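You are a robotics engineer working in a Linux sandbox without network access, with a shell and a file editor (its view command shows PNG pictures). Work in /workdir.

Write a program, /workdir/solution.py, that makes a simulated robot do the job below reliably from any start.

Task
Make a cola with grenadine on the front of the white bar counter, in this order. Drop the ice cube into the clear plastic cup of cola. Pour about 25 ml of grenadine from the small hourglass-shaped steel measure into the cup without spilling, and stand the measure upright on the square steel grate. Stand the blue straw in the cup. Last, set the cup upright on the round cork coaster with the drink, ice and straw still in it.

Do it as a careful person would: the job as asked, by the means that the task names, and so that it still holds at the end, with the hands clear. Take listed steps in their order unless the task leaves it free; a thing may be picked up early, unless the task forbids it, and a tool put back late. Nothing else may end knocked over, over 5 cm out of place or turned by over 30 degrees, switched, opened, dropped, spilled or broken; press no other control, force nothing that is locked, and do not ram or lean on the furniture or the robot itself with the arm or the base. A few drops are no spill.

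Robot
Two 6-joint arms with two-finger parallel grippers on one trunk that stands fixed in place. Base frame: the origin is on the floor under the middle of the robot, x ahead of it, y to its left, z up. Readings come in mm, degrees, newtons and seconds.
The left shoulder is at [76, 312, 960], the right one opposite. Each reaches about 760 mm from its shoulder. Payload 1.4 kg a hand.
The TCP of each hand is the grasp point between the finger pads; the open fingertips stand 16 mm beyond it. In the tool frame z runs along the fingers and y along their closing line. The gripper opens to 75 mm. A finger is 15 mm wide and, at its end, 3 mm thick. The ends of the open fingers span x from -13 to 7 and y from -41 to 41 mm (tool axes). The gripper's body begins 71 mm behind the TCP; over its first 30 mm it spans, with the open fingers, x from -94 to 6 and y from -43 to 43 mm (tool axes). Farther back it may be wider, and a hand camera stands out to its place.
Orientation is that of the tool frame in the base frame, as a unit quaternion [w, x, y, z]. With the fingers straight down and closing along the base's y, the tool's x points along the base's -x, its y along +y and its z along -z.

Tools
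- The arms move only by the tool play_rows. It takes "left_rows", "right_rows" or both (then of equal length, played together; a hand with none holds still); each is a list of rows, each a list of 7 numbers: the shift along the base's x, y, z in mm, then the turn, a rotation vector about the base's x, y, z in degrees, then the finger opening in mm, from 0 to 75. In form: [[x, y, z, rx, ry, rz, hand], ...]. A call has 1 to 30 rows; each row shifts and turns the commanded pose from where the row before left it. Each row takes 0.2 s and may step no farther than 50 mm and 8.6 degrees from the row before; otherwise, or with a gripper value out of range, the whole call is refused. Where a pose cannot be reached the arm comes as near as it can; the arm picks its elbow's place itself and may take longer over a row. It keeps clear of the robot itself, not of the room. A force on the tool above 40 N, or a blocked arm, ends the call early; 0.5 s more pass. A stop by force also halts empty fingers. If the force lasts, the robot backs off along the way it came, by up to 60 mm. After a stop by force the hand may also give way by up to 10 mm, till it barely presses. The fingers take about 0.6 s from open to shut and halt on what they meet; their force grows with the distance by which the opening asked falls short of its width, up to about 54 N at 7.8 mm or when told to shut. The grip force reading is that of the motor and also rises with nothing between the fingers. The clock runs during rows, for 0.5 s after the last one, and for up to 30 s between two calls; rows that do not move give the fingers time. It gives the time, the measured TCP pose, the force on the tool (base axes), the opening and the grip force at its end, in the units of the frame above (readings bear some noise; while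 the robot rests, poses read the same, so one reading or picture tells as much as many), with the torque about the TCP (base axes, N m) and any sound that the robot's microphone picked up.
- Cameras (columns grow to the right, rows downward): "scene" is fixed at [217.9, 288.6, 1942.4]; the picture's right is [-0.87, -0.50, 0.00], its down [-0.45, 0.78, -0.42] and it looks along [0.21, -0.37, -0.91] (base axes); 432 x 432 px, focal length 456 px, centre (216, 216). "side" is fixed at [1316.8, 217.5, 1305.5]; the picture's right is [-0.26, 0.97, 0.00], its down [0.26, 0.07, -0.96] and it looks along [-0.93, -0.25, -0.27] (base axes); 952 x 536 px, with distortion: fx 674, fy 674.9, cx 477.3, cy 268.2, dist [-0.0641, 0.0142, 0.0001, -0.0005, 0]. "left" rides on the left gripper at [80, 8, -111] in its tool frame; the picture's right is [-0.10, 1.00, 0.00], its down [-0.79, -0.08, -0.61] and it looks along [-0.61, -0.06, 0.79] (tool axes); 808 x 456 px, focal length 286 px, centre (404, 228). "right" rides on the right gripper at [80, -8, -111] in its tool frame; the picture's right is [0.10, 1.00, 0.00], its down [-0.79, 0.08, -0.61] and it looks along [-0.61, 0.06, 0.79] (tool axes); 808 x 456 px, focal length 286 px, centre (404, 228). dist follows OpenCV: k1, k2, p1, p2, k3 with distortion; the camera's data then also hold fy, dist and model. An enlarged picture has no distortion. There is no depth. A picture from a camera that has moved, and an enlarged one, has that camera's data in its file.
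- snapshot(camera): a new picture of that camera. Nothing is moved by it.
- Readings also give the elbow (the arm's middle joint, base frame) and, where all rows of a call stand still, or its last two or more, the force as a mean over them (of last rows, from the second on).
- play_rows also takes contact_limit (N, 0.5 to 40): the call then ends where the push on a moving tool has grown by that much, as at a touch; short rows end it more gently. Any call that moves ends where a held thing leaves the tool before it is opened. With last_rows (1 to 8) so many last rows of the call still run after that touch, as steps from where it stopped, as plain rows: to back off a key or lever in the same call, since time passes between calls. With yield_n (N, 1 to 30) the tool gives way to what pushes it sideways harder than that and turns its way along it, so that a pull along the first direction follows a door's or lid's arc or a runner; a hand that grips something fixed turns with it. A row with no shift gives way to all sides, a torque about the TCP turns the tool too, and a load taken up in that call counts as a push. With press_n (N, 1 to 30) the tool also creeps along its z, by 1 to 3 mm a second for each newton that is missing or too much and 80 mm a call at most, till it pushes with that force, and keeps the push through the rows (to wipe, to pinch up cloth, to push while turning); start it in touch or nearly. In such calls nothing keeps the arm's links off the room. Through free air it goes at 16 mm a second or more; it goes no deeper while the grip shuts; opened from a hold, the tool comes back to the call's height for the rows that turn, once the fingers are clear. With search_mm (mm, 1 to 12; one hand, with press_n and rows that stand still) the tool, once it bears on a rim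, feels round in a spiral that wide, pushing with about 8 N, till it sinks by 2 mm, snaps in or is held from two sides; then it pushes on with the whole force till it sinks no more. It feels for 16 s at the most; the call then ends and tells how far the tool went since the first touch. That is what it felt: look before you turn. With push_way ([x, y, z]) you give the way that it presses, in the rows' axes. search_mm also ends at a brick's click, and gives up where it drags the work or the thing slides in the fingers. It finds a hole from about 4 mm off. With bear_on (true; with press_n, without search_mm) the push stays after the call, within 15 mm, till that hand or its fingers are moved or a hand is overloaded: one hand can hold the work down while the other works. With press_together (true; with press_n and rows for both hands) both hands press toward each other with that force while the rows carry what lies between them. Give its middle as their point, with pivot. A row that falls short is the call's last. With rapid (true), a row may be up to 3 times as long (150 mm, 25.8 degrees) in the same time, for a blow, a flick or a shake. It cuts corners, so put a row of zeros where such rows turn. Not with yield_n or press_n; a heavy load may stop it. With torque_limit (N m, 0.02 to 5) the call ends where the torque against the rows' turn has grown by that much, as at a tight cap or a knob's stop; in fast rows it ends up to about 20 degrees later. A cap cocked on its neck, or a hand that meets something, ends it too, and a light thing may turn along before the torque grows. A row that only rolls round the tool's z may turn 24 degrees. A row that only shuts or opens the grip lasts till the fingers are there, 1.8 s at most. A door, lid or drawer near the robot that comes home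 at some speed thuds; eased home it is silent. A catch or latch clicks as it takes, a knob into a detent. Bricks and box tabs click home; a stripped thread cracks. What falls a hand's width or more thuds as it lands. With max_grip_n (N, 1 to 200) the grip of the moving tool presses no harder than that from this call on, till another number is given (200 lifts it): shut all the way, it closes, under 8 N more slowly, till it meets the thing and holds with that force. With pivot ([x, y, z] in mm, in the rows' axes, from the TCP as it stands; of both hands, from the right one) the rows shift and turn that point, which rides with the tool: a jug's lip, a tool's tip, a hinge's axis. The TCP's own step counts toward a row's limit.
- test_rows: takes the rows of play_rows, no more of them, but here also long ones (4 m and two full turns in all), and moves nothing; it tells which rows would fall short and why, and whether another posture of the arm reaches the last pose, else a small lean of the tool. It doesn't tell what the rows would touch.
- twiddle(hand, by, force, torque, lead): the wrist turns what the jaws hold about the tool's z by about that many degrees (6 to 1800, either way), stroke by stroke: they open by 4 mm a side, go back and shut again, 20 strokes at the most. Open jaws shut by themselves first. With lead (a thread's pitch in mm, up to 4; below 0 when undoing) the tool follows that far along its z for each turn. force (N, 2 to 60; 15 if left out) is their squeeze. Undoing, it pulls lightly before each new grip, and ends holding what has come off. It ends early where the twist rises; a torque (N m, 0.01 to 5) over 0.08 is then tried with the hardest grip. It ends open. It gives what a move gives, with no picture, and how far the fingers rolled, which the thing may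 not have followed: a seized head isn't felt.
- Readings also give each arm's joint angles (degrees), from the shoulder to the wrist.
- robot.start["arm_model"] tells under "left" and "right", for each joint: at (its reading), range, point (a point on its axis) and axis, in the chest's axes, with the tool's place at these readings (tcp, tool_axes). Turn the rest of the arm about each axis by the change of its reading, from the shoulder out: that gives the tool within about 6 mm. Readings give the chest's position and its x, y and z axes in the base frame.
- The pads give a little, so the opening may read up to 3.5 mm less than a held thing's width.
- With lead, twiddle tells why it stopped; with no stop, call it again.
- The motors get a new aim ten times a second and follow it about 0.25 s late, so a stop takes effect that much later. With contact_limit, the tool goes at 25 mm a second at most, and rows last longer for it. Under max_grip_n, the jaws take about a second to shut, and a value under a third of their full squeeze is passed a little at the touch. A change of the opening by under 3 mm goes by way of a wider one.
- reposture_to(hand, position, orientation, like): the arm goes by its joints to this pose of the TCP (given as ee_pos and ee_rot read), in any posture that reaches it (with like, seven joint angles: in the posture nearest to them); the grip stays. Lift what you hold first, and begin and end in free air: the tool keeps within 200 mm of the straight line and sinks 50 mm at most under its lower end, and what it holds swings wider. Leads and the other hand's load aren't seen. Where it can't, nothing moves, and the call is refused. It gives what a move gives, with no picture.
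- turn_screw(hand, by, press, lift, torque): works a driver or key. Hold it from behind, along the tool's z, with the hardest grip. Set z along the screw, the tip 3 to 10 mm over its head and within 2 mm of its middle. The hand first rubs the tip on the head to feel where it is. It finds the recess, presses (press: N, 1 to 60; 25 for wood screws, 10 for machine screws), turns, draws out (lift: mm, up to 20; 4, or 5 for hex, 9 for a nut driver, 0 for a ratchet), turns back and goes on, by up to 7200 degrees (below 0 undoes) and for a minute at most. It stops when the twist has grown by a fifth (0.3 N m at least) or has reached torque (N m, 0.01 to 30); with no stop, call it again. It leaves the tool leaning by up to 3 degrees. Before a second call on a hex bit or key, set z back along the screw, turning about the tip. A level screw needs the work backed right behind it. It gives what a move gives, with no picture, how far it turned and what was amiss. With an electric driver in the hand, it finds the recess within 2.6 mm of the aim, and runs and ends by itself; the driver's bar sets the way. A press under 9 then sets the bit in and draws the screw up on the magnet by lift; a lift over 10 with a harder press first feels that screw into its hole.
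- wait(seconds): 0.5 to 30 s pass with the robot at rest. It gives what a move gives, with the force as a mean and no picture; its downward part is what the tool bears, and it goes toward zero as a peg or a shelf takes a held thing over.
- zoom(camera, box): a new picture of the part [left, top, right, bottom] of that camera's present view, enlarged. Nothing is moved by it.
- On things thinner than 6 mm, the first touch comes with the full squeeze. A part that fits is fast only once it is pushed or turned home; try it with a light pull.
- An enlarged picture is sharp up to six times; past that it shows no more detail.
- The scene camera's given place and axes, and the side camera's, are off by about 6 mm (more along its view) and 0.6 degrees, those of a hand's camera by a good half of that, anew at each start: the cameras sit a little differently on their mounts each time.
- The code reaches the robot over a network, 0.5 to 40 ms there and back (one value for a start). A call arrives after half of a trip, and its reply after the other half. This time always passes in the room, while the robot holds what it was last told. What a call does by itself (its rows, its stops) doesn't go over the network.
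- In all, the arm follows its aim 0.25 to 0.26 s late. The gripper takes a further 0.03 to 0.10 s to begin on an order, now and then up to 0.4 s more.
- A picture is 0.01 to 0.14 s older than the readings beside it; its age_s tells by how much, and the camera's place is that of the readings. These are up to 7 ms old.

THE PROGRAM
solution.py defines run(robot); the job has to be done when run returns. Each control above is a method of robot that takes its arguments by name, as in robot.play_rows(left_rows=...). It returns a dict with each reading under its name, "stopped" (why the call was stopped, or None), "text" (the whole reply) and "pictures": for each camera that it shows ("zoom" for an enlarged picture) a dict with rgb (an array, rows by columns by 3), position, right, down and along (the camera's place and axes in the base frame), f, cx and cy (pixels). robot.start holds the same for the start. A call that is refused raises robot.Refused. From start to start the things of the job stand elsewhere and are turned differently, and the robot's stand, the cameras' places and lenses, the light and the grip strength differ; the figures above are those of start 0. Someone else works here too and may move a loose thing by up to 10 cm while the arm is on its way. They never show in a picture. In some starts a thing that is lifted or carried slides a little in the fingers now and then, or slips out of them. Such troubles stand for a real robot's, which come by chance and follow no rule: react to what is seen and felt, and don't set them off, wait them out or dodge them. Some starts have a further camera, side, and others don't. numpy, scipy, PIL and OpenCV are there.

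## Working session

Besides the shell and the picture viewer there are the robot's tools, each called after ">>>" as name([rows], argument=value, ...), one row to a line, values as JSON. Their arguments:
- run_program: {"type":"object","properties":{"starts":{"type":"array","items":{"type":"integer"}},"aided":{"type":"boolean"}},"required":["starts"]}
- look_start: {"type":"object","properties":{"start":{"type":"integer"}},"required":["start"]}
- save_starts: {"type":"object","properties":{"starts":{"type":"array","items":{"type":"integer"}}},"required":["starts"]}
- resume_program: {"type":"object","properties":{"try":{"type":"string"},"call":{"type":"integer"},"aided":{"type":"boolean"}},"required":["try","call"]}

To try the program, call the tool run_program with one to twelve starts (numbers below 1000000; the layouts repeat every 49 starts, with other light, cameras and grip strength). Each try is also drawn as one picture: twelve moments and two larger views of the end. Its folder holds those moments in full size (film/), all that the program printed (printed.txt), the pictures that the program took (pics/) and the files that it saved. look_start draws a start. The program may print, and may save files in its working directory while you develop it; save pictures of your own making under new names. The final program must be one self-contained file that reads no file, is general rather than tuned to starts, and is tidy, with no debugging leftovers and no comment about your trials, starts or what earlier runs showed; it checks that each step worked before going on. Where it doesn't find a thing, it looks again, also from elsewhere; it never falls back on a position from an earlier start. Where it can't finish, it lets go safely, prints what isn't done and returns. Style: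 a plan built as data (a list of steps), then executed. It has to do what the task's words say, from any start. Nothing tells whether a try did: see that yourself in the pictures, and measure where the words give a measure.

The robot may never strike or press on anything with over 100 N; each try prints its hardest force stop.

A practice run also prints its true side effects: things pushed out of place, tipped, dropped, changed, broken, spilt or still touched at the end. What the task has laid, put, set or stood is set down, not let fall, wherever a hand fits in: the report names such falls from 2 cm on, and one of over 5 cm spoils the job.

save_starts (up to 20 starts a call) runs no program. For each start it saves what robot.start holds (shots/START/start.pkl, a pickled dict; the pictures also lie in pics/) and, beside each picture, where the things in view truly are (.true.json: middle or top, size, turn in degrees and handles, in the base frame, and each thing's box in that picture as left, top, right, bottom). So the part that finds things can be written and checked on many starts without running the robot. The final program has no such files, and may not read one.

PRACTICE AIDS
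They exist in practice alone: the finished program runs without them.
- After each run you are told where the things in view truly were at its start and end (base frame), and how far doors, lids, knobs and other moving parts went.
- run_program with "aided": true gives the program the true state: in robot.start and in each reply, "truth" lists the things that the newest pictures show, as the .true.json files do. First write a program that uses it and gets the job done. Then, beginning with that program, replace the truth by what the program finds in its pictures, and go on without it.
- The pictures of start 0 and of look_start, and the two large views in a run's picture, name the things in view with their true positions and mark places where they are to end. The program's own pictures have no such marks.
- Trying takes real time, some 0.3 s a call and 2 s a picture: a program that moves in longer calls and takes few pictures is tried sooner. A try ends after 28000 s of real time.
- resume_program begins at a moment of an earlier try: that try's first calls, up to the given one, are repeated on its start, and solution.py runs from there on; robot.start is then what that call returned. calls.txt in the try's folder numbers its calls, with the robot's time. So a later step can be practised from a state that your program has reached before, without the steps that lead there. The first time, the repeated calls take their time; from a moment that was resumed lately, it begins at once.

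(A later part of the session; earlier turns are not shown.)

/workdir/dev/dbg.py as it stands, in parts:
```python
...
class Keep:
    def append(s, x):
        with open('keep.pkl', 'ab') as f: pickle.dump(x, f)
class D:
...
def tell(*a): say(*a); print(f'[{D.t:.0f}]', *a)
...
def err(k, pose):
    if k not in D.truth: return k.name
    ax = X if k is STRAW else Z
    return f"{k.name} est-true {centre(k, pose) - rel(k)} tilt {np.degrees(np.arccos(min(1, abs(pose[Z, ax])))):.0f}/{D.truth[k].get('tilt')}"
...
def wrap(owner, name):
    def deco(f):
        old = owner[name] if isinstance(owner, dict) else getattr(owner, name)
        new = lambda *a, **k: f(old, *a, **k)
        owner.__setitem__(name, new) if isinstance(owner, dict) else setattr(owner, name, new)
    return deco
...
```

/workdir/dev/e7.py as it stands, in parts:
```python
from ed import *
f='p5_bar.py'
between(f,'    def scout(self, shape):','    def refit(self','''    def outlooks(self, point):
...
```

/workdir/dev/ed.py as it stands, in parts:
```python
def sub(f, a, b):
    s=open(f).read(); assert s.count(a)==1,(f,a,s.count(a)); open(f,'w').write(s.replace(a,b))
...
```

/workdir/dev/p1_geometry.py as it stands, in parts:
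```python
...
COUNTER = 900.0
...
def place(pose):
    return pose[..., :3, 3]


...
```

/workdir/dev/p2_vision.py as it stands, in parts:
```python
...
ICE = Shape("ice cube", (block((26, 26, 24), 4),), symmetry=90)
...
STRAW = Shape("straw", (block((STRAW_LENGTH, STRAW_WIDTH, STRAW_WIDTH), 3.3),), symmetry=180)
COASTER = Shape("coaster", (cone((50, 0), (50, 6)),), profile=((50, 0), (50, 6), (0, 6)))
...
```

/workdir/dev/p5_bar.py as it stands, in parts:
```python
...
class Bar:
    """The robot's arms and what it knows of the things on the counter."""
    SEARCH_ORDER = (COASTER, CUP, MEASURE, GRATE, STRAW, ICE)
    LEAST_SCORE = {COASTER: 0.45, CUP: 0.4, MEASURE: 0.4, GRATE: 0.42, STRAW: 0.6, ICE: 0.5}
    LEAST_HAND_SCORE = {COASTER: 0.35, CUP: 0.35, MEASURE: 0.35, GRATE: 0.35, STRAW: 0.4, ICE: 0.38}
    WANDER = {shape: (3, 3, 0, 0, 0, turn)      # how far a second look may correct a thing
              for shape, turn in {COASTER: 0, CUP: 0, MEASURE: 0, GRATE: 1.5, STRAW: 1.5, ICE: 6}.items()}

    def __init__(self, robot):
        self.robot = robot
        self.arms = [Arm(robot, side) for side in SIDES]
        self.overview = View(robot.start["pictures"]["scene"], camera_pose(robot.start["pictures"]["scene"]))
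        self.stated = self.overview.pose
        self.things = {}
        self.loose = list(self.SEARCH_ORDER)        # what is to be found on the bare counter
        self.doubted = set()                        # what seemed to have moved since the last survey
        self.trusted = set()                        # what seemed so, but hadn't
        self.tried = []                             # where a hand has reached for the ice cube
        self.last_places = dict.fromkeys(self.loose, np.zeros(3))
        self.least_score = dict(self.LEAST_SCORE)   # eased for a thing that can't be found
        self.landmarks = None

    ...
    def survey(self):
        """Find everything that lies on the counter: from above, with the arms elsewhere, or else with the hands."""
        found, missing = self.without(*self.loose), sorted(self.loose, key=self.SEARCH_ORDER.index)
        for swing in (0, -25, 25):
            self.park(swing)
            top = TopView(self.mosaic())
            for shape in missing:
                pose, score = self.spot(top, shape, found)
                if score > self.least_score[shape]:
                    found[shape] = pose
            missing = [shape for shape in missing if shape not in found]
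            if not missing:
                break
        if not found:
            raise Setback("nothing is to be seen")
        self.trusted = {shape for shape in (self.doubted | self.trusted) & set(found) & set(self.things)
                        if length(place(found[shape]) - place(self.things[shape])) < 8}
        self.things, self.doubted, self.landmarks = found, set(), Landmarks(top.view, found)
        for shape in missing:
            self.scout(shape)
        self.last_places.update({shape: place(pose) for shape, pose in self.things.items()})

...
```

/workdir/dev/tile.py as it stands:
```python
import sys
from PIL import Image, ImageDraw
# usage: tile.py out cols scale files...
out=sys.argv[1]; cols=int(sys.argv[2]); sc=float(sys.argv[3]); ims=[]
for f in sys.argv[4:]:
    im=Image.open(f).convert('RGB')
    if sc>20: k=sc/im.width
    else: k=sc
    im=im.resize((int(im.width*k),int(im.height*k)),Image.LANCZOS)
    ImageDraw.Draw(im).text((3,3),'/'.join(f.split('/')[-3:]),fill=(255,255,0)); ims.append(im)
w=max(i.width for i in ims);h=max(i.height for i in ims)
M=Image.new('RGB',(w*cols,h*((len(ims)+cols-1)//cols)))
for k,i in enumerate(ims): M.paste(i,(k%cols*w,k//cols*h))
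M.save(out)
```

>>> run_program(starts=[620,621,622,623], aided=true)

```text
start 620: the program ran to its end; ended at 275 s after 261 calls; force stops 0; side effects: none; picture: runs/032_start620/film.png
truly, at the start (base frame, mm): ice cube middle [421.0, 65.0, 912.0], turned -137.0 degrees; clear plastic cup middle [547.0, 29.0, 941.0], turned -123.0 degrees; spirit measure middle [655.0, -236.0, 944.0], turned 116.0 degrees; drip tray grate middle [435.0, -278.0, 907.0], turned -76.0 degrees; paper straw middle [430.0, 270.0, 904.0], turned -90.0 degrees; cup lane top [547.0, 29.0, 904.0], turned -123.0 degrees; coaster middle [551.0, -109.0, 903.0], turned -85.0 degrees
truly, at the end (base frame, mm): ice cube middle [421.0, 65.0, 912.0], turned -137.0 degrees; clear plastic cup middle [547.0, 29.0, 941.0], turned -123.0 degrees; spirit measure middle [655.0, -236.0, 944.0], turned 116.0 degrees; drip tray grate middle [435.0, -278.0, 907.0], turned -76.0 degrees; paper straw middle [430.0, 270.0, 904.0], turned -90.0 degrees; cup lane top [547.0, 29.0, 904.0], turned -123.0 degrees; coaster middle [551.0, -109.0, 903.0], turned -85.0 degrees
[109] SCOUTED straw est-true [ 1.9  1.1 -0.5] tilt 90/90
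[141] SCOUTED ice cube est-true [ 0.9 -0.3  0. ] tilt 0/0
[179] SCOUTED coaster est-true [ 0.8 -1.3  0. ] tilt 0/0
[212] SCOUTED grate est-true [ 4.6 -7.4  0. ] tilt 0/0
[242] SCOUTED measure est-true [-1.  0.  0.] tilt 0/0
[276] SCOUTED cup est-true [ 0.7  0.4 -0.5] tilt 0/0
The drink stands on the coaster.
[276] calls 261 real 504 cpu 60 MB 385

start 621: the program ran to its end; ended at 286 s after 269 calls; force stops 0; side effects: none; picture: runs/032_start621/film.png
truly, at the start (base frame, mm): ice cube middle [753.0, 192.0, 912.0], turned -150.0 degrees; clear plastic cup middle [554.0, 241.0, 941.0], turned -89.0 degrees; spirit measure middle [620.0, 68.0, 944.0], turned 79.0 degrees; drip tray grate middle [815.0, -140.0, 907.0], turned 74.0 degrees; paper straw middle [580.0, 420.0, 904.0], turned -90.0 degrees; cup lane top [554.0, 241.0, 904.0], turned -89.0 degrees; coaster middle [531.0, -32.0, 903.0], turned 98.0 degrees
truly, at the end (base frame, mm): ice cube middle [753.0, 192.0, 912.0], turned -150.0 degrees; clear plastic cup middle [554.0, 241.0, 941.0], turned -89.0 degrees; spirit measure middle [620.0, 68.0, 944.0], turned 79.0 degrees; drip tray grate middle [815.0, -140.0, 907.0], turned 74.0 degrees; paper straw middle [580.0, 420.0, 904.0], turned -90.0 degrees; cup lane top [554.0, 241.0, 904.0], turned -89.0 degrees; coaster middle [531.0, -32.0, 903.0], turned 98.0 degrees
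[104] SCOUTED straw est-true [ 1.7 -0.3 -0.5] tilt 90/90
[151] SCOUTED ice cube est-true [-0.7  1.4  0. ] tilt 0/0
[185] SCOUTED coaster est-true [-0.7 -1.3  0. ] tilt 0/0
[222] SCOUTED grate est-true [-16.7   0.    0. ] tilt 0/0
[254] SCOUTED measure est-true [-1.  -3.1  0. ] tilt 0/0
[286] SCOUTED cup est-true [ 1.9 -0.3 -0.5] tilt 0/0
The drink stands on the coaster.
[286] calls 269 real 541 cpu 68 MB 396

start 622: the program ran to its end; ended at 265 s after 260 calls; force stops 0; side effects: none; picture: runs/032_start622/film.png
truly, at the start (base frame, mm): ice cube middle [714.0, 330.0, 912.0], turned -76.0 degrees; clear plastic cup middle [524.0, 298.0, 941.0], turned 177.0 degrees; spirit measure middle [730.0, 250.0, 944.0], turned 112.0 degrees; drip tray grate middle [711.0, 5.0, 907.0], turned 36.0 degrees; paper straw middle [530.0, 570.0, 904.0], turned -90.0 degrees; cup lane top [524.0, 298.0, 904.0], turned 177.0 degrees; coaster middle [510.0, 123.0, 903.0], turned 1.0 degrees
truly, at the end (base frame, mm): ice cube middle [714.0, 330.0, 912.0], turned -76.0 degrees; clear plastic cup middle [524.0, 298.0, 941.0], turned 177.0 degrees; spirit measure middle [730.0, 250.0, 944.0], turned 112.0 degrees; drip tray grate middle [711.0, 5.0, 907.0], turned 36.0 degrees; paper straw middle [530.0, 570.0, 904.0], turned -90.0 degrees; cup lane top [524.0, 298.0, 904.0], turned 177.0 degrees; coaster middle [510.0, 123.0, 903.0], turned 1.0 degrees
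[103] SCOUTED straw est-true [ 0.7  2.4 -0.5] tilt 90/90
[136] SCOUTED ice cube est-true [1.1 1.4 0. ] tilt 0/0
[169] SCOUTED coaster est-true [ 2.8 -2.7  0. ] tilt 0/0
[202] SCOUTED grate est-true [-3.7  6.9  0. ] tilt 0/0
[234] SCOUTED measure est-true [ 3.9 -0.7  0. ] tilt 0/0
[266] SCOUTED cup est-true [ 6.1 -1.3 -0.5] tilt 0/0
The drink stands on the coaster.
[266] calls 260 real 490 cpu 59 MB 409

start 623: the program ran to its end; ended at 281 s after 265 calls; force stops 0; side effects: none; picture: runs/032_start623/film.png
truly, at the start (base frame, mm): ice cube middle [427.0, -24.0, 912.0], turned -88.0 degrees; clear plastic cup middle [459.0, -116.0, 941.0], turned 21.0 degrees; spirit measure middle [670.0, -340.0, 944.0], turned 2.0 degrees; drip tray grate middle [514.0, -451.0, 907.0], turned 35.0 degrees; paper straw middle [430.0, 170.0, 904.0], turned -90.0 degrees; cup lane top [459.0, -116.0, 904.0], turned 21.0 degrees; coaster middle [490.0, -265.0, 903.0], turned 83.0 degrees
truly, at the end (base frame, mm): ice cube middle [427.0, -24.0, 912.0], turned -88.0 degrees; clear plastic cup middle [459.0, -116.0, 941.0], turned 21.0 degrees; spirit measure middle [670.0, -340.0, 944.0], turned 2.0 degrees; drip tray grate middle [514.0, -451.0, 907.0], turned 35.0 degrees; paper straw middle [430.0, 170.0, 904.0], turned -90.0 degrees; cup lane top [459.0, -116.0, 904.0], turned 21.0 degrees; coaster middle [490.0, -265.0, 903.0], turned 83.0 degrees
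[103] SCOUTED straw est-true [-1.2  0.1 -0.5] tilt 90/90
[158] SCOUTED ice cube est-true [ 0.7 -1.2  0. ] tilt 0/0
[188] SCOUTED coaster est-true [-0.4 -1.1  0. ] tilt 0/0
[219] SCOUTED grate est-true [-2.2 -2.7  0. ] tilt 0/0
[249] SCOUTED measure est-true [-3.2  1.3 -0. ] tilt 0/0
[281] SCOUTED cup est-true [ 0.4 -0.2 -0.5] tilt 0/0
The drink stands on the coaster.
[281] calls 265 real 522 cpu 68 MB 394
```

```bash
cd /workdir/dev; cat > e8.py <<'E'
from ed import *
f='p5_bar.py'
sub(f,'''        self.last_places = dict.fromkeys(self.loose, np.zeros(3))
''','''        self.last_places = dict.fromkeys(self.loose, self.MIDDLE)       # where a search begins
''')
sub(f,'''    LEAST_SCORE = {''','''    MIDDLE = np.array([550.0, 0.0, COUNTER])        # of the counter's front
    LEAST_SCORE = {''')
sub(f,'self.last_places.update({shape: place(pose) for shape, pose in self.things.items()})','self.last_places.update({shape: place(self.things[shape]) for shape in self.loose})')
E
python e8.py; cat x1.py > x18.py; cat >> x18.py <<'E'
def _blind(): return {421: STRAW, 753: COASTER, 714: STRAW, 427: ICE}.get(round(D.x0))
@wrap(Bar, '__init__')
def _(old, s, r): D.x0 = D.truth[ICE]['centre'][0]; old(s, r); tell('blind', _blind() and _blind().name)
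@wrap(Bar, 'spot')
def _(old, s, top, shape, *a):
    return (np.eye(4),0) if shape is _blind() else old(s, top, shape, *a)
@wrap(Bar, 'refit')
def _(old, s, shape, view=None, **k):
    return False if shape is _blind() and view is None else old(s, shape, view, **k)
@wrap(Bar, 'scout')
def _(old, s, shape): old(s, shape); tell('scouted', err(shape, s.things[shape]))
E
./build.sh dev x18.py
```

```text
1927 ../solution.py
```

>>> run_program(starts=[610,620,621,622,623,619], aided=true)

```text
start 610: the program ran to its end; ended at 290 s after 181 calls; force stops 0; side effects: none; picture: runs/033_start610/film.png
truly, at the start (base frame, mm): ice cube middle [511.0, 196.0, 912.0], turned -64.0 degrees; clear plastic cup middle [529.0, 65.0, 941.0], turned 96.0 degrees; spirit measure middle [665.0, -181.0, 944.0], turned -86.0 degrees; drip tray grate middle [549.0, -317.0, 907.0], turned 128.0 degrees; paper straw middle [430.0, 270.0, 904.0], turned -90.0 degrees; cup lane top [529.0, 65.0, 904.0], turned 96.0 degrees; coaster middle [533.0, -63.0, 903.0], turned 97.0 degrees
truly, at the end (base frame, mm): ice cube middle [529.0, -67.0, 926.0], turned -163.0 degrees; clear plastic cup middle [535.0, -65.0, 947.0], turned 90.0 degrees; spirit measure middle [552.0, -312.0, 958.0], turned -96.0 degrees; drip tray grate middle [549.0, -317.0, 907.0], turned 127.0 degrees; paper straw middle [548.0, -85.0, 974.0], turned -136.0 degrees; cup lane top [535.0, -65.0, 910.0], turned 90.0 degrees; coaster middle [536.0, -65.0, 903.0], turned 97.0 degrees
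[0] blind None
[159] pour measure est-true [ 2.  -0.6  2. ] tilt 67/67 40.3
The drink has risen by about 25 ml.
The drink stands on the coaster.
[290] calls 181 real 838 cpu 46 MB 301

start 620: the program ran to its end; ended at 536 s after 430 calls; force stops 0; side effects: none; picture: runs/033_start620/film.png
truly, at the start (base frame, mm): ice cube middle [421.0, 65.0, 912.0], turned -137.0 degrees; clear plastic cup middle [547.0, 29.0, 941.0], turned -123.0 degrees; spirit measure middle [655.0, -236.0, 944.0], turned 116.0 degrees; drip tray grate middle [435.0, -278.0, 907.0], turned -76.0 degrees; paper straw middle [430.0, 270.0, 904.0], turned -90.0 degrees; cup lane top [547.0, 29.0, 904.0], turned -123.0 degrees; coaster middle [551.0, -109.0, 903.0], turned -85.0 degrees
truly, at the end (base frame, mm): ice cube middle [553.0, -106.0, 926.0], turned -179.0 degrees; clear plastic cup middle [551.0, -109.0, 947.0], turned -127.0 degrees; spirit measure middle [439.0, -282.0, 958.0], turned 126.0 degrees; drip tray grate middle [435.0, -278.0, 907.0], turned -76.0 degrees; paper straw middle [642.0, 36.0, 903.0], turned -175.0 degrees; cup lane top [551.0, -109.0, 910.0], turned -127.0 degrees; coaster middle [553.0, -109.0, 903.0], turned -85.0 degrees
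[0] blind straw
[141] scouted straw est-true [-1.9 -4.  -0.5] tilt 90/90
[213] pour measure est-true [-1.9  0.3  0.4] tilt 68/68 40.4
The drink has risen by about 24 ml.
Trying to stand the straw in the cup: the fingers missed the straw.
[325] scouted straw est-true [-3.9  1.8  0.5] tilt 90/90
[445] scouted straw est-true [-6.3  0.4  0.5] tilt 90/90
Trying to have the straw in the served cup: no hand can pick up the straw from here.
[475] scouted straw est-true [-6.4  0.4  0.5] tilt 90/90
Trying to have the straw in the served cup: no hand can pick up the straw from here.
[506] scouted straw est-true [-20.3  12.5   0.5] tilt 90/90
Trying to have the straw in the served cup: no hand can pick up the straw from here.
[536] scouted straw est-true [-6.8  1.6  0.5] tilt 90/90
Trying to have the straw in the served cup: no hand can pick up the straw from here.
Not done: have the straw in the served cup.
[536] calls 430 real 1462 cpu 79 MB 415

start 621: the program ran to its end; ended at 582 s after 431 calls; force stops 0; side effects: none; picture: runs/033_start621/film.png
truly, at the start (base frame, mm): ice cube middle [753.0, 192.0, 912.0], turned -150.0 degrees; clear plastic cup middle [554.0, 241.0, 941.0], turned -89.0 degrees; spirit measure middle [620.0, 68.0, 944.0], turned 79.0 degrees; drip tray grate middle [815.0, -140.0, 907.0], turned 74.0 degrees; paper straw middle [580.0, 420.0, 904.0], turned -90.0 degrees; cup lane top [554.0, 241.0, 904.0], turned -89.0 degrees; coaster middle [531.0, -32.0, 903.0], turned 98.0 degrees
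truly, at the end (base frame, mm): ice cube middle [524.0, -30.0, 926.0], turned 142.0 degrees; clear plastic cup middle [533.0, -33.0, 947.0], turned -115.0 degrees; spirit measure middle [782.0, -146.0, 958.0], turned 49.0 degrees; drip tray grate middle [815.0, -140.0, 907.0], turned 74.0 degrees; paper straw middle [521.0, -51.0, 973.0], turned 127.0 degrees; cup lane top [533.0, -33.0, 910.0], turned -115.0 degrees; coaster middle [534.0, -35.0, 903.0], turned 99.0 degrees
[0] blind coaster
[67] scouted coaster est-true [2.1 3.6 0. ] tilt 0/0
[167] scouted coaster est-true [-0.6 -0.9  0. ] tilt 0/0
[167] drawn (array([-65.,   4.,   0.]), {'name': 'ice cube', 'centre': [688.0, 196.0, 912.0], 'size': [26.0, 26.0, 24.0], 'yaw': -150.0, 'tilt': 0, 'foot_top_z': [900.0, 924.0]}) ice cube est-true [0.2 1.7 0. ] tilt 0/0
[227] scouted coaster est-true [-1.7  0.6  0. ] tilt 0/0
[227] drawn (array([-74., -48.,   0.]), {'name': 'ice cube', 'centre': [614.0, 148.0, 912.0], 'size': [26.0, 26.0, 24.0], 'yaw': -148.0, 'tilt': 0, 'foot_top_z': [900.0, 924.0]}) ice cube est-true [-1.1  2.4  0. ] tilt 0/0
[283] scouted coaster est-true [-0.1  1.3  0. ] tilt 0/0
[283] drawn (array([-36.,   2.,   0.]), {'name': 'ice cube', 'centre': [578.0, 150.0, 912.0], 'size': [26.0, 26.0, 24.0], 'yaw': -151.0, 'tilt': 0, 'foot_top_z': [900.0, 924.0]}) ice cube est-true [0.  1.6 0. ] tilt 0/0
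[355] pour measure est-true [-0.2  0.6  1.4] tilt 67/69 40.2
The drink has risen by about 24 ml.
Trying to stand the straw in the cup: the straw is not where it was.
[494] scouted coaster est-true [-2.2  0.1  0. ] tilt 0/0
The drink stands on the coaster.
[582] calls 431 real 1530 cpu 100 MB 407

start 622: the program ran to its end; ended at 382 s after 244 calls; force stops 0; side effects: none; picture: runs/033_start622/film.png
truly, at the start (base frame, mm): ice cube middle [714.0, 330.0, 912.0], turned -76.0 degrees; clear plastic cup middle [524.0, 298.0, 941.0], turned 177.0 degrees; spirit measure middle [730.0, 250.0, 944.0], turned 112.0 degrees; drip tray grate middle [711.0, 5.0, 907.0], turned 36.0 degrees; paper straw middle [530.0, 570.0, 904.0], turned -90.0 degrees; cup lane top [524.0, 298.0, 904.0], turned 177.0 degrees; coaster middle [510.0, 123.0, 903.0], turned 1.0 degrees
truly, at the end (base frame, mm): ice cube middle [714.0, 330.0, 912.0], turned -76.0 degrees; clear plastic cup middle [524.0, 298.0, 941.0], turned 177.0 degrees; spirit measure middle [730.0, 250.0, 944.0], turned 112.0 degrees; drip tray grate middle [711.0, 5.0, 907.0], turned 36.0 degrees; paper straw middle [530.0, 570.0, 904.0], turned -90.0 degrees; cup lane top [524.0, 298.0, 904.0], turned 177.0 degrees; coaster middle [510.0, 123.0, 903.0], turned 1.0 degrees
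[0] blind straw
Trying to find the things: the straw is not to be seen.
Trying to find the things: the straw is not to be seen.
Trying to find the things: the straw is not to be seen.
Trying to find the things: the straw is not to be seen.
Not done: find the things; calibrate the arms; drop the ice cube into the cup; pour the grenadine into the cup; stand the measure on the grate; stand the straw in the cup; set the cup on the coaster; have the straw in the served cup.
[382] calls 244 real 707 cpu 77 MB 479

start 623: the program ran to its end; ended at 332 s after 220 calls; force stops 0; side effects: none; picture: runs/033_start623/film.png
truly, at the start (base frame, mm): ice cube middle [427.0, -24.0, 912.0], turned -88.0 degrees; clear plastic cup middle [459.0, -116.0, 941.0], turned 21.0 degrees; spirit measure middle [670.0, -340.0, 944.0], turned 2.0 degrees; drip tray grate middle [514.0, -451.0, 907.0], turned 35.0 degrees; paper straw middle [430.0, 170.0, 904.0], turned -90.0 degrees; cup lane top [459.0, -116.0, 904.0], turned 21.0 degrees; coaster middle [490.0, -265.0, 903.0], turned 83.0 degrees
truly, at the end (base frame, mm): ice cube middle [495.0, -274.0, 926.0], turned 135.0 degrees; clear plastic cup middle [489.0, -267.0, 947.0], turned 8.0 degrees; spirit measure middle [512.0, -458.0, 958.0], turned -9.0 degrees; drip tray grate middle [514.0, -451.0, 907.0], turned 35.0 degrees; paper straw middle [507.0, -251.0, 974.0], turned -121.0 degrees; cup lane top [489.0, -267.0, 910.0], turned 8.0 degrees; coaster middle [492.0, -266.0, 903.0], turned 83.0 degrees
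[0] blind ice cube
[100] scouted ice cube est-true [-0.1  6.6  0. ] tilt 0/0
[206] pour measure est-true [ 1.4 -3.4  1.3] tilt 67/71 40.4
The drink has risen by about 26 ml.
The drink stands on the coaster.
[332] calls 220 real 932 cpu 55 MB 390

start 619: the program ran to its end; ended at 327 s after 212 calls; force stops 0; side effects: none; picture: runs/033_start619/film.png
truly, at the start (base frame, mm): ice cube middle [408.0, 206.0, 912.0], turned -2.0 degrees; clear plastic cup middle [640.0, 118.0, 941.0], turned -120.0 degrees; spirit measure middle [642.0, -161.0, 944.0], turned 2.0 degrees; drip tray grate middle [493.0, -301.0, 907.0], turned -147.0 degrees; paper straw middle [430.0, 370.0, 904.0], turned -90.0 degrees; cup lane top [640.0, 118.0, 904.0], turned -120.0 degrees; coaster middle [422.0, -23.0, 903.0], turned -105.0 degrees
truly, at the end (base frame, mm): ice cube middle [420.0, -19.0, 926.0], turned -3.0 degrees; clear plastic cup middle [424.0, -26.0, 947.0], turned -155.0 degrees; spirit measure middle [475.0, -283.0, 958.0], turned 25.0 degrees; drip tray grate middle [493.0, -301.0, 907.0], turned -147.0 degrees; paper straw middle [402.0, -20.0, 973.0], turned 11.0 degrees; cup lane top [424.0, -26.0, 910.0], turned -155.0 degrees; coaster middle [426.0, -28.0, 903.0], turned -105.0 degrees
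[0] blind None
[185] pour measure est-true [ 1.6  3.2 -0.8] tilt 67/69 41.1
The drink has risen by about 28 ml.
The drink stands on the coaster.
[327] calls 212 real 1061 cpu 47 MB 300
```

```bash
cd /workdir/runs/033_start620; awk -F'[][]' '$2>=270 && $2<=450' log.txt | cut -c1-190 | grep -v "^\[[0-9]*\] find\|mosaic" | head -120
```

```text
[272]   MOVED straw [ 9. 59. -1.] tilt 90 hands [91, 917] call 157
[272] sight chi 1.6 [ 0.5 -0.4  0. ]
[272] fit hand 0.07 [-1.5  0.7  0.   0.   0.   0.9] straw est-true [-12.5 -58.2   0.5] tilt 90/90 pic [55]
[280] settle [-0.2  0.7  2.6] -> [-0.2  0.7  2.6] 0
[284] lower [-0.9  0.1 -0.6  0.1 -0.2 -0.1] 6 z None
[288] grip 0 left 0.0 tcp [487.1 265.1 916.8] shifted [ 1.7 -0.7 -0.2] q [ 5. 35. 73. 60. 94.  2.]
[288] grip 36 left 36.0 tcp [487.4 259.7 917.1] shifted [ 0.4 -5.4  0.2] q [ 6. 35. 73. 60. 93.  2.]
[288] SETBACK the fingers missed the straw
[312] sight chi 0.6 [-0.1  0.1 -0.1]
[317] sight chi 2.5 [ 0.6  0.1 -0. ]
[317] fit hand 0.88 [-0.9  2.2  0.   0.   0.   0.9] straw est-true [-3.9  1.8  0.5] tilt 90/90 pic [60, 61]
[325] scouted straw est-true [-3.9  1.8  0.5] tilt 90/90
[325] fit scene 0.71 [ 0.3 -0.3  0.   0.   0.   0. ] cup est-true [-1.7 -0.6 -0.5] tilt 0/0 pic [62]
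[325] ice (array([6., 0.]), np.float32(599.61475)) [  6.   4. -21.]
[325] fit scene 0.86 [-0.1  0.   0.   0.   0.   0. ] coaster est-true [-2.6 -2.   0. ] tilt 0/0 pic [63]
[325] fit scene 0.68 [ 0.2 -0.2  0.   0.   0.   0. ] cup est-true [-1.5 -0.8 -0.5] tilt 0/0 pic [64]
[325] pick straw left pitch 74 [58.4  0.  17.6]
[330] sight chi 1.8 [-0.2  0.1  0. ]
[330] fit hand 0.97 [ 2.3 -0.8 -0.   0.   0.  -0.2] straw est-true [-1.5  0.9  0.5] tilt 90/90 pic [65]
[332] sight chi 1.6 [ 0.1 -0.2  0. ]
[332] fit hand 0.97 [-0.6  0.1  0.   0.   0.  -0.2] straw est-true [-2.3  0.8  0.5] tilt 90/90 pic [66]
[337] settle [ 0.3  0.1 -3.4] -> [ 0.2 -0.  -2.9] 1
[341] lower [ 0.1  1.1 -1.6  0.1 -0.4  0.1] 7 z None
[345] grip 0 left 5.6 tcp [496.9 325.9 916.4] shifted [ 1.8 -0.6  0.4] q [-3. 37. 70. 61. 92. -5.]
[347] picked call 228 straw est-true [-2.8  0.1 -0.6] tilt 90/90
[352] sight
[352] fit scene 0.61 [-0.9 -0.2  0.   0.   0.   0. ] cup est-true [-2.6 -1.3 -0.5] tilt 0/0 pic [69]
[352] fit hand 0.00 [ 0.9 -3.9  0.   0.   0.   0. ] cup est-true [-1.7 -5.1 -0.5] tilt 0/0 pic [70]
[352] CHECKPOINT bring_straw_cup call 231
[352] brought straw est-true [-1.6  0.5 -1.8] tilt 11/169 cost 0.9
[353] settle [-0.7 -0.9  3.7] -> [0.1 0.8 0.9] 1
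[359] settle [-0.6 -0.6 -0.3] -> [-0.6 -0.6 -0.3] 0
[362] lower [-1.  -0.9 -2.3 -0.5 -0.7 -0. ] 5 z [904.0, 1053.0]
[362] release w 5.6 straw est-true [-1.4 -2.7 -2.7] tilt 11/169 z [904.0, 1053.0]
[363]   MOVED straw [ 18.   0. -10.] tilt 146 hands [59, 693] call 240
[363] grip 24 left 23.8 tcp [ 527.1   -3.6 1036.6] shifted [ 0.9  1.5 -0. ] q [ 32.  25. 117. -56.  88.  -7.]
[365] released {'name': 'paper straw', 'centre': [552.0, 5.0, 968.0], 'size': [7.0, 7.0, 150.0], 'yaw': 72.0, 'tilt': 146, 'foot_top_z': [903.0, 1033.0]}
[371] fit scene 0.64 [ 0.9 -0.   0.   0.   0.   0. ] cup est-true [-1.6 -1.3 -0.5] tilt 0/0 pic [72]
[371] straw straw est-true [ 1.4 -3.7  2.3] tilt 28/146 pic 73
[371] == stand the straw in the cup True real 303
[371] CHECKPOINT 7 call 244
[371] fit scene 0.63 [-0.1  0.2  0.   0.   0.   0. ] cup est-true [-1.7 -1.1 -0.5] tilt 0/0 pic [75]
[371] straw straw est-true [ 1.5 -3.8  2.4] tilt 28/146 pic 76
[371] fit scene 0.86 [0. 0. 0. 0. 0. 0.] coaster est-true [-2.8 -2.2  0. ] tilt 0/0 pic [77]
[371] fit scene 0.67 [ 0.4 -0.1  0.   0.   0.   0. ] cup est-true [-1.3 -1.2 -0.5] tilt 0/0 pic [78]
[371] pick cup right pitch 50 [-2.  37.4 74. ]
[378] sight chi 2.7 [ 0.1 -0.3  0.1]
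[378] fit scene 0.69 [-0.8 -0.1  0.   0.   0.   0. ] cup est-true [-2.  -1.5 -0.5] tilt 0/0 pic [79]
[378] fit hand 0.58 [1.4 1.1 0.  0.  0.  0. ] cup est-true [-0.5 -0.4 -0.5] tilt 0/0 pic [80]
[382] sight chi 3.1 [-0.2  0.7 -0.1]
[382] fit scene 0.47 [-1.  -0.7  0.   0.   0.   0. ] cup est-true [-2.  -0.9 -0.5] tilt 0/0 pic [81]
[382] fit hand 0.58 [ 3.1 -0.1  0.   0.   0.   0. ] cup est-true [ 1.1 -1.  -0.5] tilt 0/0 pic [82]
[386] settle [-0.8 -0.5 -3.2] -> [ 1.3 -0.1  1.2] 1
[389]   MOVED cup [4. 1. 1.] tilt 1 hands [684, 46] call 257
[389]   MOVED straw [ 90.  31. -65.] tilt 90 hands [702, 54] call 257
[389] grip 0 right 4.9 tcp [523.9  51.3 976.1] shifted [0.9 1.2 0.9] q [39. 46. 48. 43. 93. -1.]
[391] sight chi 1.4 [-0.   0.1  0.1]
[391] held hand 0.74 [ 2.3  3.3  0.8 -0.7  0.5  0. ] cup est-true [-1.3 -0.3 -0.8] tilt 1/1 pic [84]
[391] held hand 0.74 [ 2.3  3.5  9.7 -1.3  2.2  0. ] cup est-true [-0.3  0.3 -2. ] tilt 3/1 pic [85]
[391] held hand 0.55 [-15.8  -1.7  14.9  -7.5  11.8   0. ] cup est-true [-11.7  -0.6  -8. ] tilt 14/1 pic [86]
[391] picked call 260 cup est-true [-0.3 -0.3  0.2] tilt 1/1
[396] sight chi 1.8 [ 0.1  0.1 -0. ]
[396] held hand 0.74 [2.1 3.4 1.2 0.5 1.4 0. ] cup est-true [-0.1 -2.1 -0.1] tilt 2/2 pic [88]
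[396] held hand 0.74 [ 2.8  3.4 11.1  0.5  1.6  0. ] cup est-true [ 0.6 -2.  -0.2] tilt 2/2 pic [89]
[396] held hand 0.31 [ 9.9 -2.9  1.  -2.  -3.5  0. ] cup est-true [  4.   -6.4 -20.4] tilt 3/2 pic [90]
[396] fit scene 0.86 [0.2 0.3 0.  0.  0.  0. ] coaster est-true [-2.3 -1.4  0. ] tilt 0/0 pic [91]
[396] fit hand 0.40 [-1.2 -1.4  0.   0.   0.   0. ] coaster est-true [-3.5 -2.7  0. ] tilt 0/0 pic [92]
[399] CHECKPOINT bring_cup_coaster call 264
[399] brought cup est-true [-0.5 -1.   0.4] tilt 0/0 cost 0.2
[402] settle [ 0.  -1.6  1. ] -> [ 0.  -1.6  1. ] 0
[404] lower [ 2.   0.   2.1  0.1 -0.7 -0.1] 4 z [905.0, 990.0]
[404] release w 4.9 cup est-true [-0.7 -1.5  0.8] tilt 1/1 z [905.0, 990.0]
[405] grip 34 right 34.2 tcp [528.  -85.3 981.1] shifted [ 0.9  0.4 -1.1] q [26. 25. 82. 28. 93. -4.]
[407] released {'name': 'clear plastic cup', 'centre': [551.0, -109.0, 947.0], 'size': [82.0, 80.0, 82.0], 'yaw': -127.0, 'tilt': 0, 'foot_top_z': [906.0, 988.0]}
[413] fit scene 0.66 [-0.6 -0.3  0.   0.   0.   0. ] cup est-true [-0.8 -2.7 -0.5] tilt 0/0 pic [94]
[413] == set the cup on the coaster True real 171
[413] CHECKPOINT 8 call 275
[413] fit scene 0.66 [-0.4  0.4  0.   0.   0.   0. ] cup est-true [-1.2 -2.3 -0.5] tilt 0/0 pic [96]
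[413] straw False pic 97
[413] fit scene 0.66 [-0. -0.  0.  0.  0.  0.] cup est-true [-1.2 -2.3 -0.5] tilt 0/0 pic [98]
[413] ice (array([ 2., -2.]), np.float32(501.075)) [  2.   3. -21.]
[430] sight chi 2.2 [0.1 0.  0.4]
[433] sight chi 1.0 [0.  0.  0.2]
[437] sight chi 2.8 [ 0.  -0.   0.2]
[437] fit hand 0.94 [ 1.  0.  0.  0.  0. -0.] straw est-true [-6.3  0.4  0.5] tilt 90/90 pic [102, 103]
[445] scouted straw est-true [-6.3  0.4  0.5] tilt 90/90
[445] SETBACK no hand can pick up the straw from here
```

```bash
cd /workdir/runs/033_start620; ls d07[1-9]* d08[0-7]*; rm -f /workdir/a.png; python /workdir/dev/tile.py /workdir/a.png 3 640 d074* d076* d081* d082* d083* d084* d087*; sed -n 252,260p calls.txt
```

```text
d071_side_release.jpg
d072_fit.jpg
d073_drink.jpg
d074_side_cup.jpg
d075_fit.jpg
d076_drink.jpg
d077_fit.jpg
d078_fit.jpg
d079_fit.jpg
d080_fit.jpg
d081_fit.jpg
d082_fit.jpg
d083_side_pre.jpg
d084_fit.jpg
d085_fit.jpg
d086_fit.jpg
d087_side_held.jpg
252 381.5 s zoom
253 383.3 s zoom
254 385.6 s play_rows
255 386.4 s play_rows
256 386.4 s zoom
257 389.0 s play_rows
258 391.1 s play_rows
259 391.2 s zoom
260 392.5 s zoom
```

View /workdir/a.png

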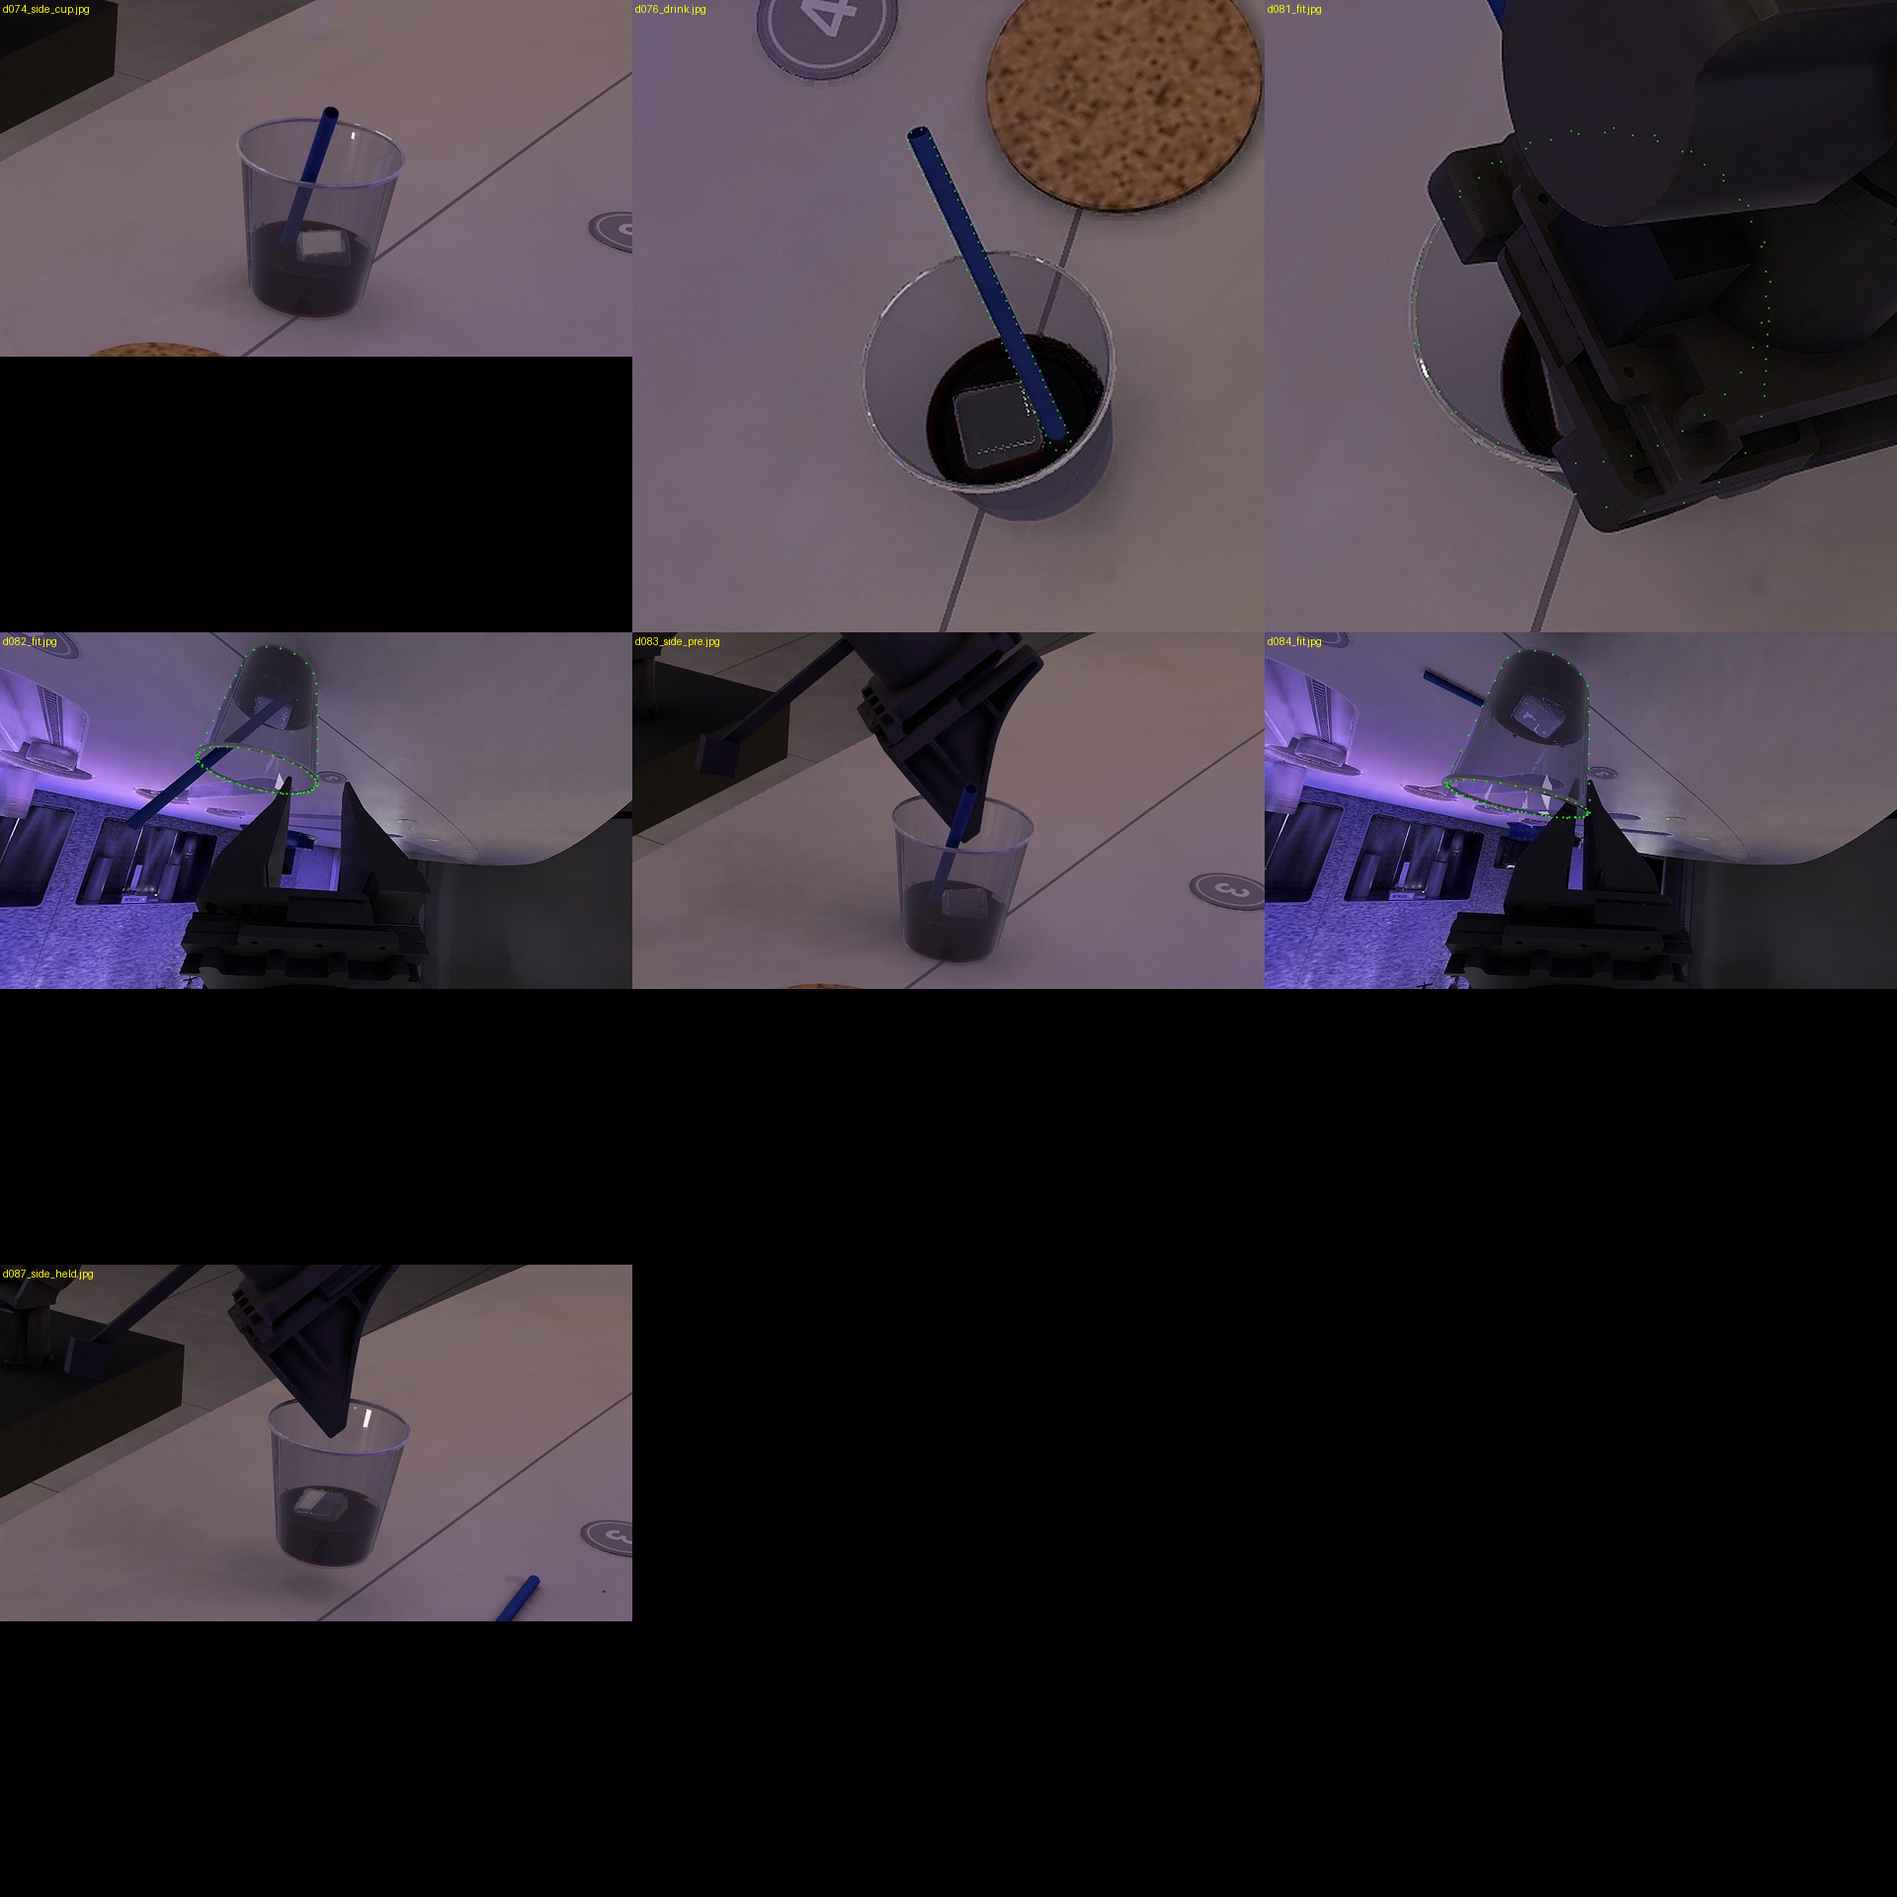

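```bash
cd /workdir/runs; python - <<'E'
import glob,re
rows=[]
for f in sorted(glob.glob('0[1-3]*/log.txt')):
    t=open(f).read()
    for m in re.finditer(r"release w [\d.]+ straw est-true \[[^\]]*\] tilt (\d+)/(\d+).*?released (\{.*?\})",t,re.S):
        try: d=eval(m.group(3))
        except Exception: continue
        rest=t[m.end():]; mv=re.findall(r"MOVED straw (\[[^\]]*\]) tilt (\d+)",rest.split('picked call')[0])
        a=int(m.group(2)); a=min(a,180-a); b=min(d['tilt'],180-d['tilt'])
        rows.append((b,a,f[:-8],d['foot_top_z'][0],mv))
import numpy as np
print(len(rows),np.bincount(np.array([r[0] for r in rows])//5))
for r in sorted(rows)[::-1][:22]: print(r)
print([r for r in rows if r[4] and r[0]<25])
E
```

```text
55 [ 0  3  5  1  0  0 29 17]
(37, 10, '027_start485', 903.0, [])
(36, 11, '027_start441', 904.0, [('[-40. -12.   2.]', '147')])
(36, 10, '028_start559', 904.0, [('[ 6. 24.  3.]', '149')])
(35, 19, '019_start389', 903.0, [('[15. 19.  1.]', '39')])
(35, 19, '017_start291', 904.0, [('[-3. -3.  0.]', '35')])
(35, 19, '014_start16', 904.0, [('[-18.  10.   1.]', '145')])
(35, 18, '028_start467', 903.0, [('[ 0. -4.  3.]', '148')])
(35, 18, '019_start359', 903.0, [('[6. 3. 2.]', '147')])
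(35, 12, '033_start621', 903.0, [('[21. -7.  0.]', '35')])
(35, 12, '017_start247', 903.0, [('[ 5. -2.  1.]', '147')])
(35, 12, '015_start237', 904.0, [('[ 19. -18.  -1.]', '37')])
(35, 11, '028_start523', 903.0, [('[25.  5. -1.]', '36')])
(35, 11, '017_start278', 903.0, [('[11. 24.  1.]', '36')])
(35, 11, '015_start227', 903.0, [('[ 3. -8.  1.]', '146')])
(35, 10, '028_start512', 903.0, [('[-38. -28.   1.]', '145')])
(35, 10, '028_start500', 903.0, [('[ 6. -4.  0.]', '146')])
(35, 10, '017_start254', 904.0, [('[-3. 10. -1.]', '144')])
(34, 20, '026_start438', 903.0, [])
(34, 20, '019_start382', 904.0, [('[ -8. -16.  -1.]', '39')])
(34, 20, '019_start376', 903.0, [('[49. -5. -1.]', '36')])
(34, 19, '014_start50', 903.0, [('[-40.   1.   0.]', '144')])
(34, 18, '027_start477', 903.0, [('[-10.  48.  -1.]', '144')])
[(9, 4, '017_start250', 904.0, [('[-1.  6.  0.]', '170')]), (9, 5, '017_start269', 904.0, [('[-14.  21.  -1.]', '15')]), (11, 4, '019_start354', 904.0, [('[ 0. -2.  3.]', '173')]), (11, 5, '019_start384', 904.0, [('[ 43. -31. -10.]', '35')]), (11, 3, '026_start407', 904.0, [('[-24.  44. -10.]', '146')]), (12, 5, '026_start433', 904.0, [('[ 53.   3. -11.]', '36')]), (11, 6, '027_start458', 904.0, [('[ 27. -25.  -7.]', '149')]), (15, 3, '027_start463', 904.0, [('[-33. -11.  -7.]', '148')]), (9, 4, '033_start619', 904.0, [('[-48.   4. -10.]', '146')])]
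```

```bash
cd /workdir/dev; cat > g1.py <<'E'
import numpy as np
from scipy.spatial.transform import Rotation
MODE='fast'
np.set_printoptions(precision=1,suppress=True)
def run(robot):
    rng=np.random.default_rng(1)
    def th(r): return {t['name'].split()[-1]:t for t in r['truth']}
    def play(rows,**k): return robot.play_rows(right_rows=[[float(x) for x in r] for r in rows],**k)
    y=Rotation.from_quat(np.roll(robot.start['right_ee_rot'],-1)).as_matrix()[:,1]*(1,1,0)
    old=th(robot.snapshot(camera='side')); at=0; out=[]
    for i in range(24):
        if MODE=='slow': r=play([[0]*7]*4,max_grip_n=4); w=r['right_gripper_width']
        r=play([[0]*7]*4,max_grip_n=40); new=th(robot.snapshot(camera='side'))
        d=lambda k: np.linalg.norm(np.subtract(new[k]['centre'],old[k]['centre'])) if k in new and k in old else -1
        out.append('%.0f/%.0f/%.0f'%(d('cup'),d('straw'),d('cube')))
        if new['straw']['centre'][2]<930: out.append('OUT'); break
        play([[0]*6+[34]],max_grip_n=200)
        goal=rng.uniform(2,5)*(-1 if at>0 else 1)
        play([[*(y*(goal-at)),0,0,0,34]]); at=goal; old=th(robot.snapshot(camera='side'))
    print(MODE,'cup/straw/ice',*out, r['time'])
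E
cp g1.py ../solution.py
```

```text
(no output)
```

>>> resume_program(try="033_start620", call=256, aided=true)

```text
start 620: the program ran to its end; ended at 487 s after 121 calls; force stops 0; side effects: none; picture: runs/034_start620/film.png
truly, at the start (base frame, mm): ice cube middle [421.0, 65.0, 912.0], turned -137.0 degrees; clear plastic cup middle [547.0, 29.0, 941.0], turned -123.0 degrees; spirit measure middle [655.0, -236.0, 944.0], turned 116.0 degrees; drip tray grate middle [435.0, -278.0, 907.0], turned -76.0 degrees; paper straw middle [430.0, 270.0, 904.0], turned -90.0 degrees; cup lane top [547.0, 29.0, 904.0], turned -123.0 degrees; coaster middle [551.0, -109.0, 903.0], turned -85.0 degrees
truly, at the end (base frame, mm): ice cube middle [560.0, 30.0, 920.0], turned 82.0 degrees; clear plastic cup middle [551.0, 30.0, 941.0], turned -145.0 degrees; spirit measure middle [439.0, -282.0, 958.0], turned 126.0 degrees; drip tray grate middle [435.0, -278.0, 907.0], turned -76.0 degrees; paper straw middle [550.0, 5.0, 968.0], turned -43.0 degrees; cup lane top [551.0, 30.0, 904.0], turned -145.0 degrees; coaster middle [551.0, -109.0, 903.0], turned -85.0 degrees
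fast cup/straw/ice 5/2/8 1/49/8 6/5/11 2/2/8 2/10/4 1/1/7 1/3/1 0/11/3 1/1/1 3/13/10 1/8/4 0/19/2 1/36/7 4/43/8 2/3/5 1/36/2 2/26/9 2/7/6 1/47/6 2/9/6 1/7/8 1/1/12 2/11/5 1/0/3 485.0
```

```bash
cd /workdir/dev; sed "s/^MODE='fast'/MODE='slow'/" g1.py > ../solution.py
```

```text
(no output)
```

>>> resume_program(try="033_start620", call=256, aided=true)

```text
start 620: the program ran to its end; ended at 540 s after 145 calls; force stops 0; side effects: none; picture: runs/035_start620/film.png
truly, at the start (base frame, mm): ice cube middle [421.0, 65.0, 912.0], turned -137.0 degrees; clear plastic cup middle [547.0, 29.0, 941.0], turned -123.0 degrees; spirit measure middle [655.0, -236.0, 944.0], turned 116.0 degrees; drip tray grate middle [435.0, -278.0, 907.0], turned -76.0 degrees; paper straw middle [430.0, 270.0, 904.0], turned -90.0 degrees; cup lane top [547.0, 29.0, 904.0], turned -123.0 degrees; coaster middle [551.0, -109.0, 903.0], turned -85.0 degrees
truly, at the end (base frame, mm): ice cube middle [554.0, 25.0, 920.0], turned 76.0 degrees; clear plastic cup middle [551.0, 30.0, 941.0], turned -127.0 degrees; spirit measure middle [439.0, -282.0, 958.0], turned 126.0 degrees; drip tray grate middle [435.0, -278.0, 907.0], turned -76.0 degrees; paper straw middle [535.0, 10.0, 969.0], turned 113.0 degrees; cup lane top [551.0, 30.0, 904.0], turned -127.0 degrees; coaster middle [551.0, -109.0, 903.0], turned -85.0 degrees
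slow cup/straw/ice 4/51/9 1/48/2 5/26/9 0/11/2 1/2/1 2/5/4 3/54/11 2/7/6 1/4/5 2/43/16 1/4/2 1/7/0 2/11/2 1/1/4 2/3/3 2/1/11 2/13/5 2/2/7 1/13/0 1/6/6 4/13/4 3/25/13 4/4/8 1/21/7 538.1
```

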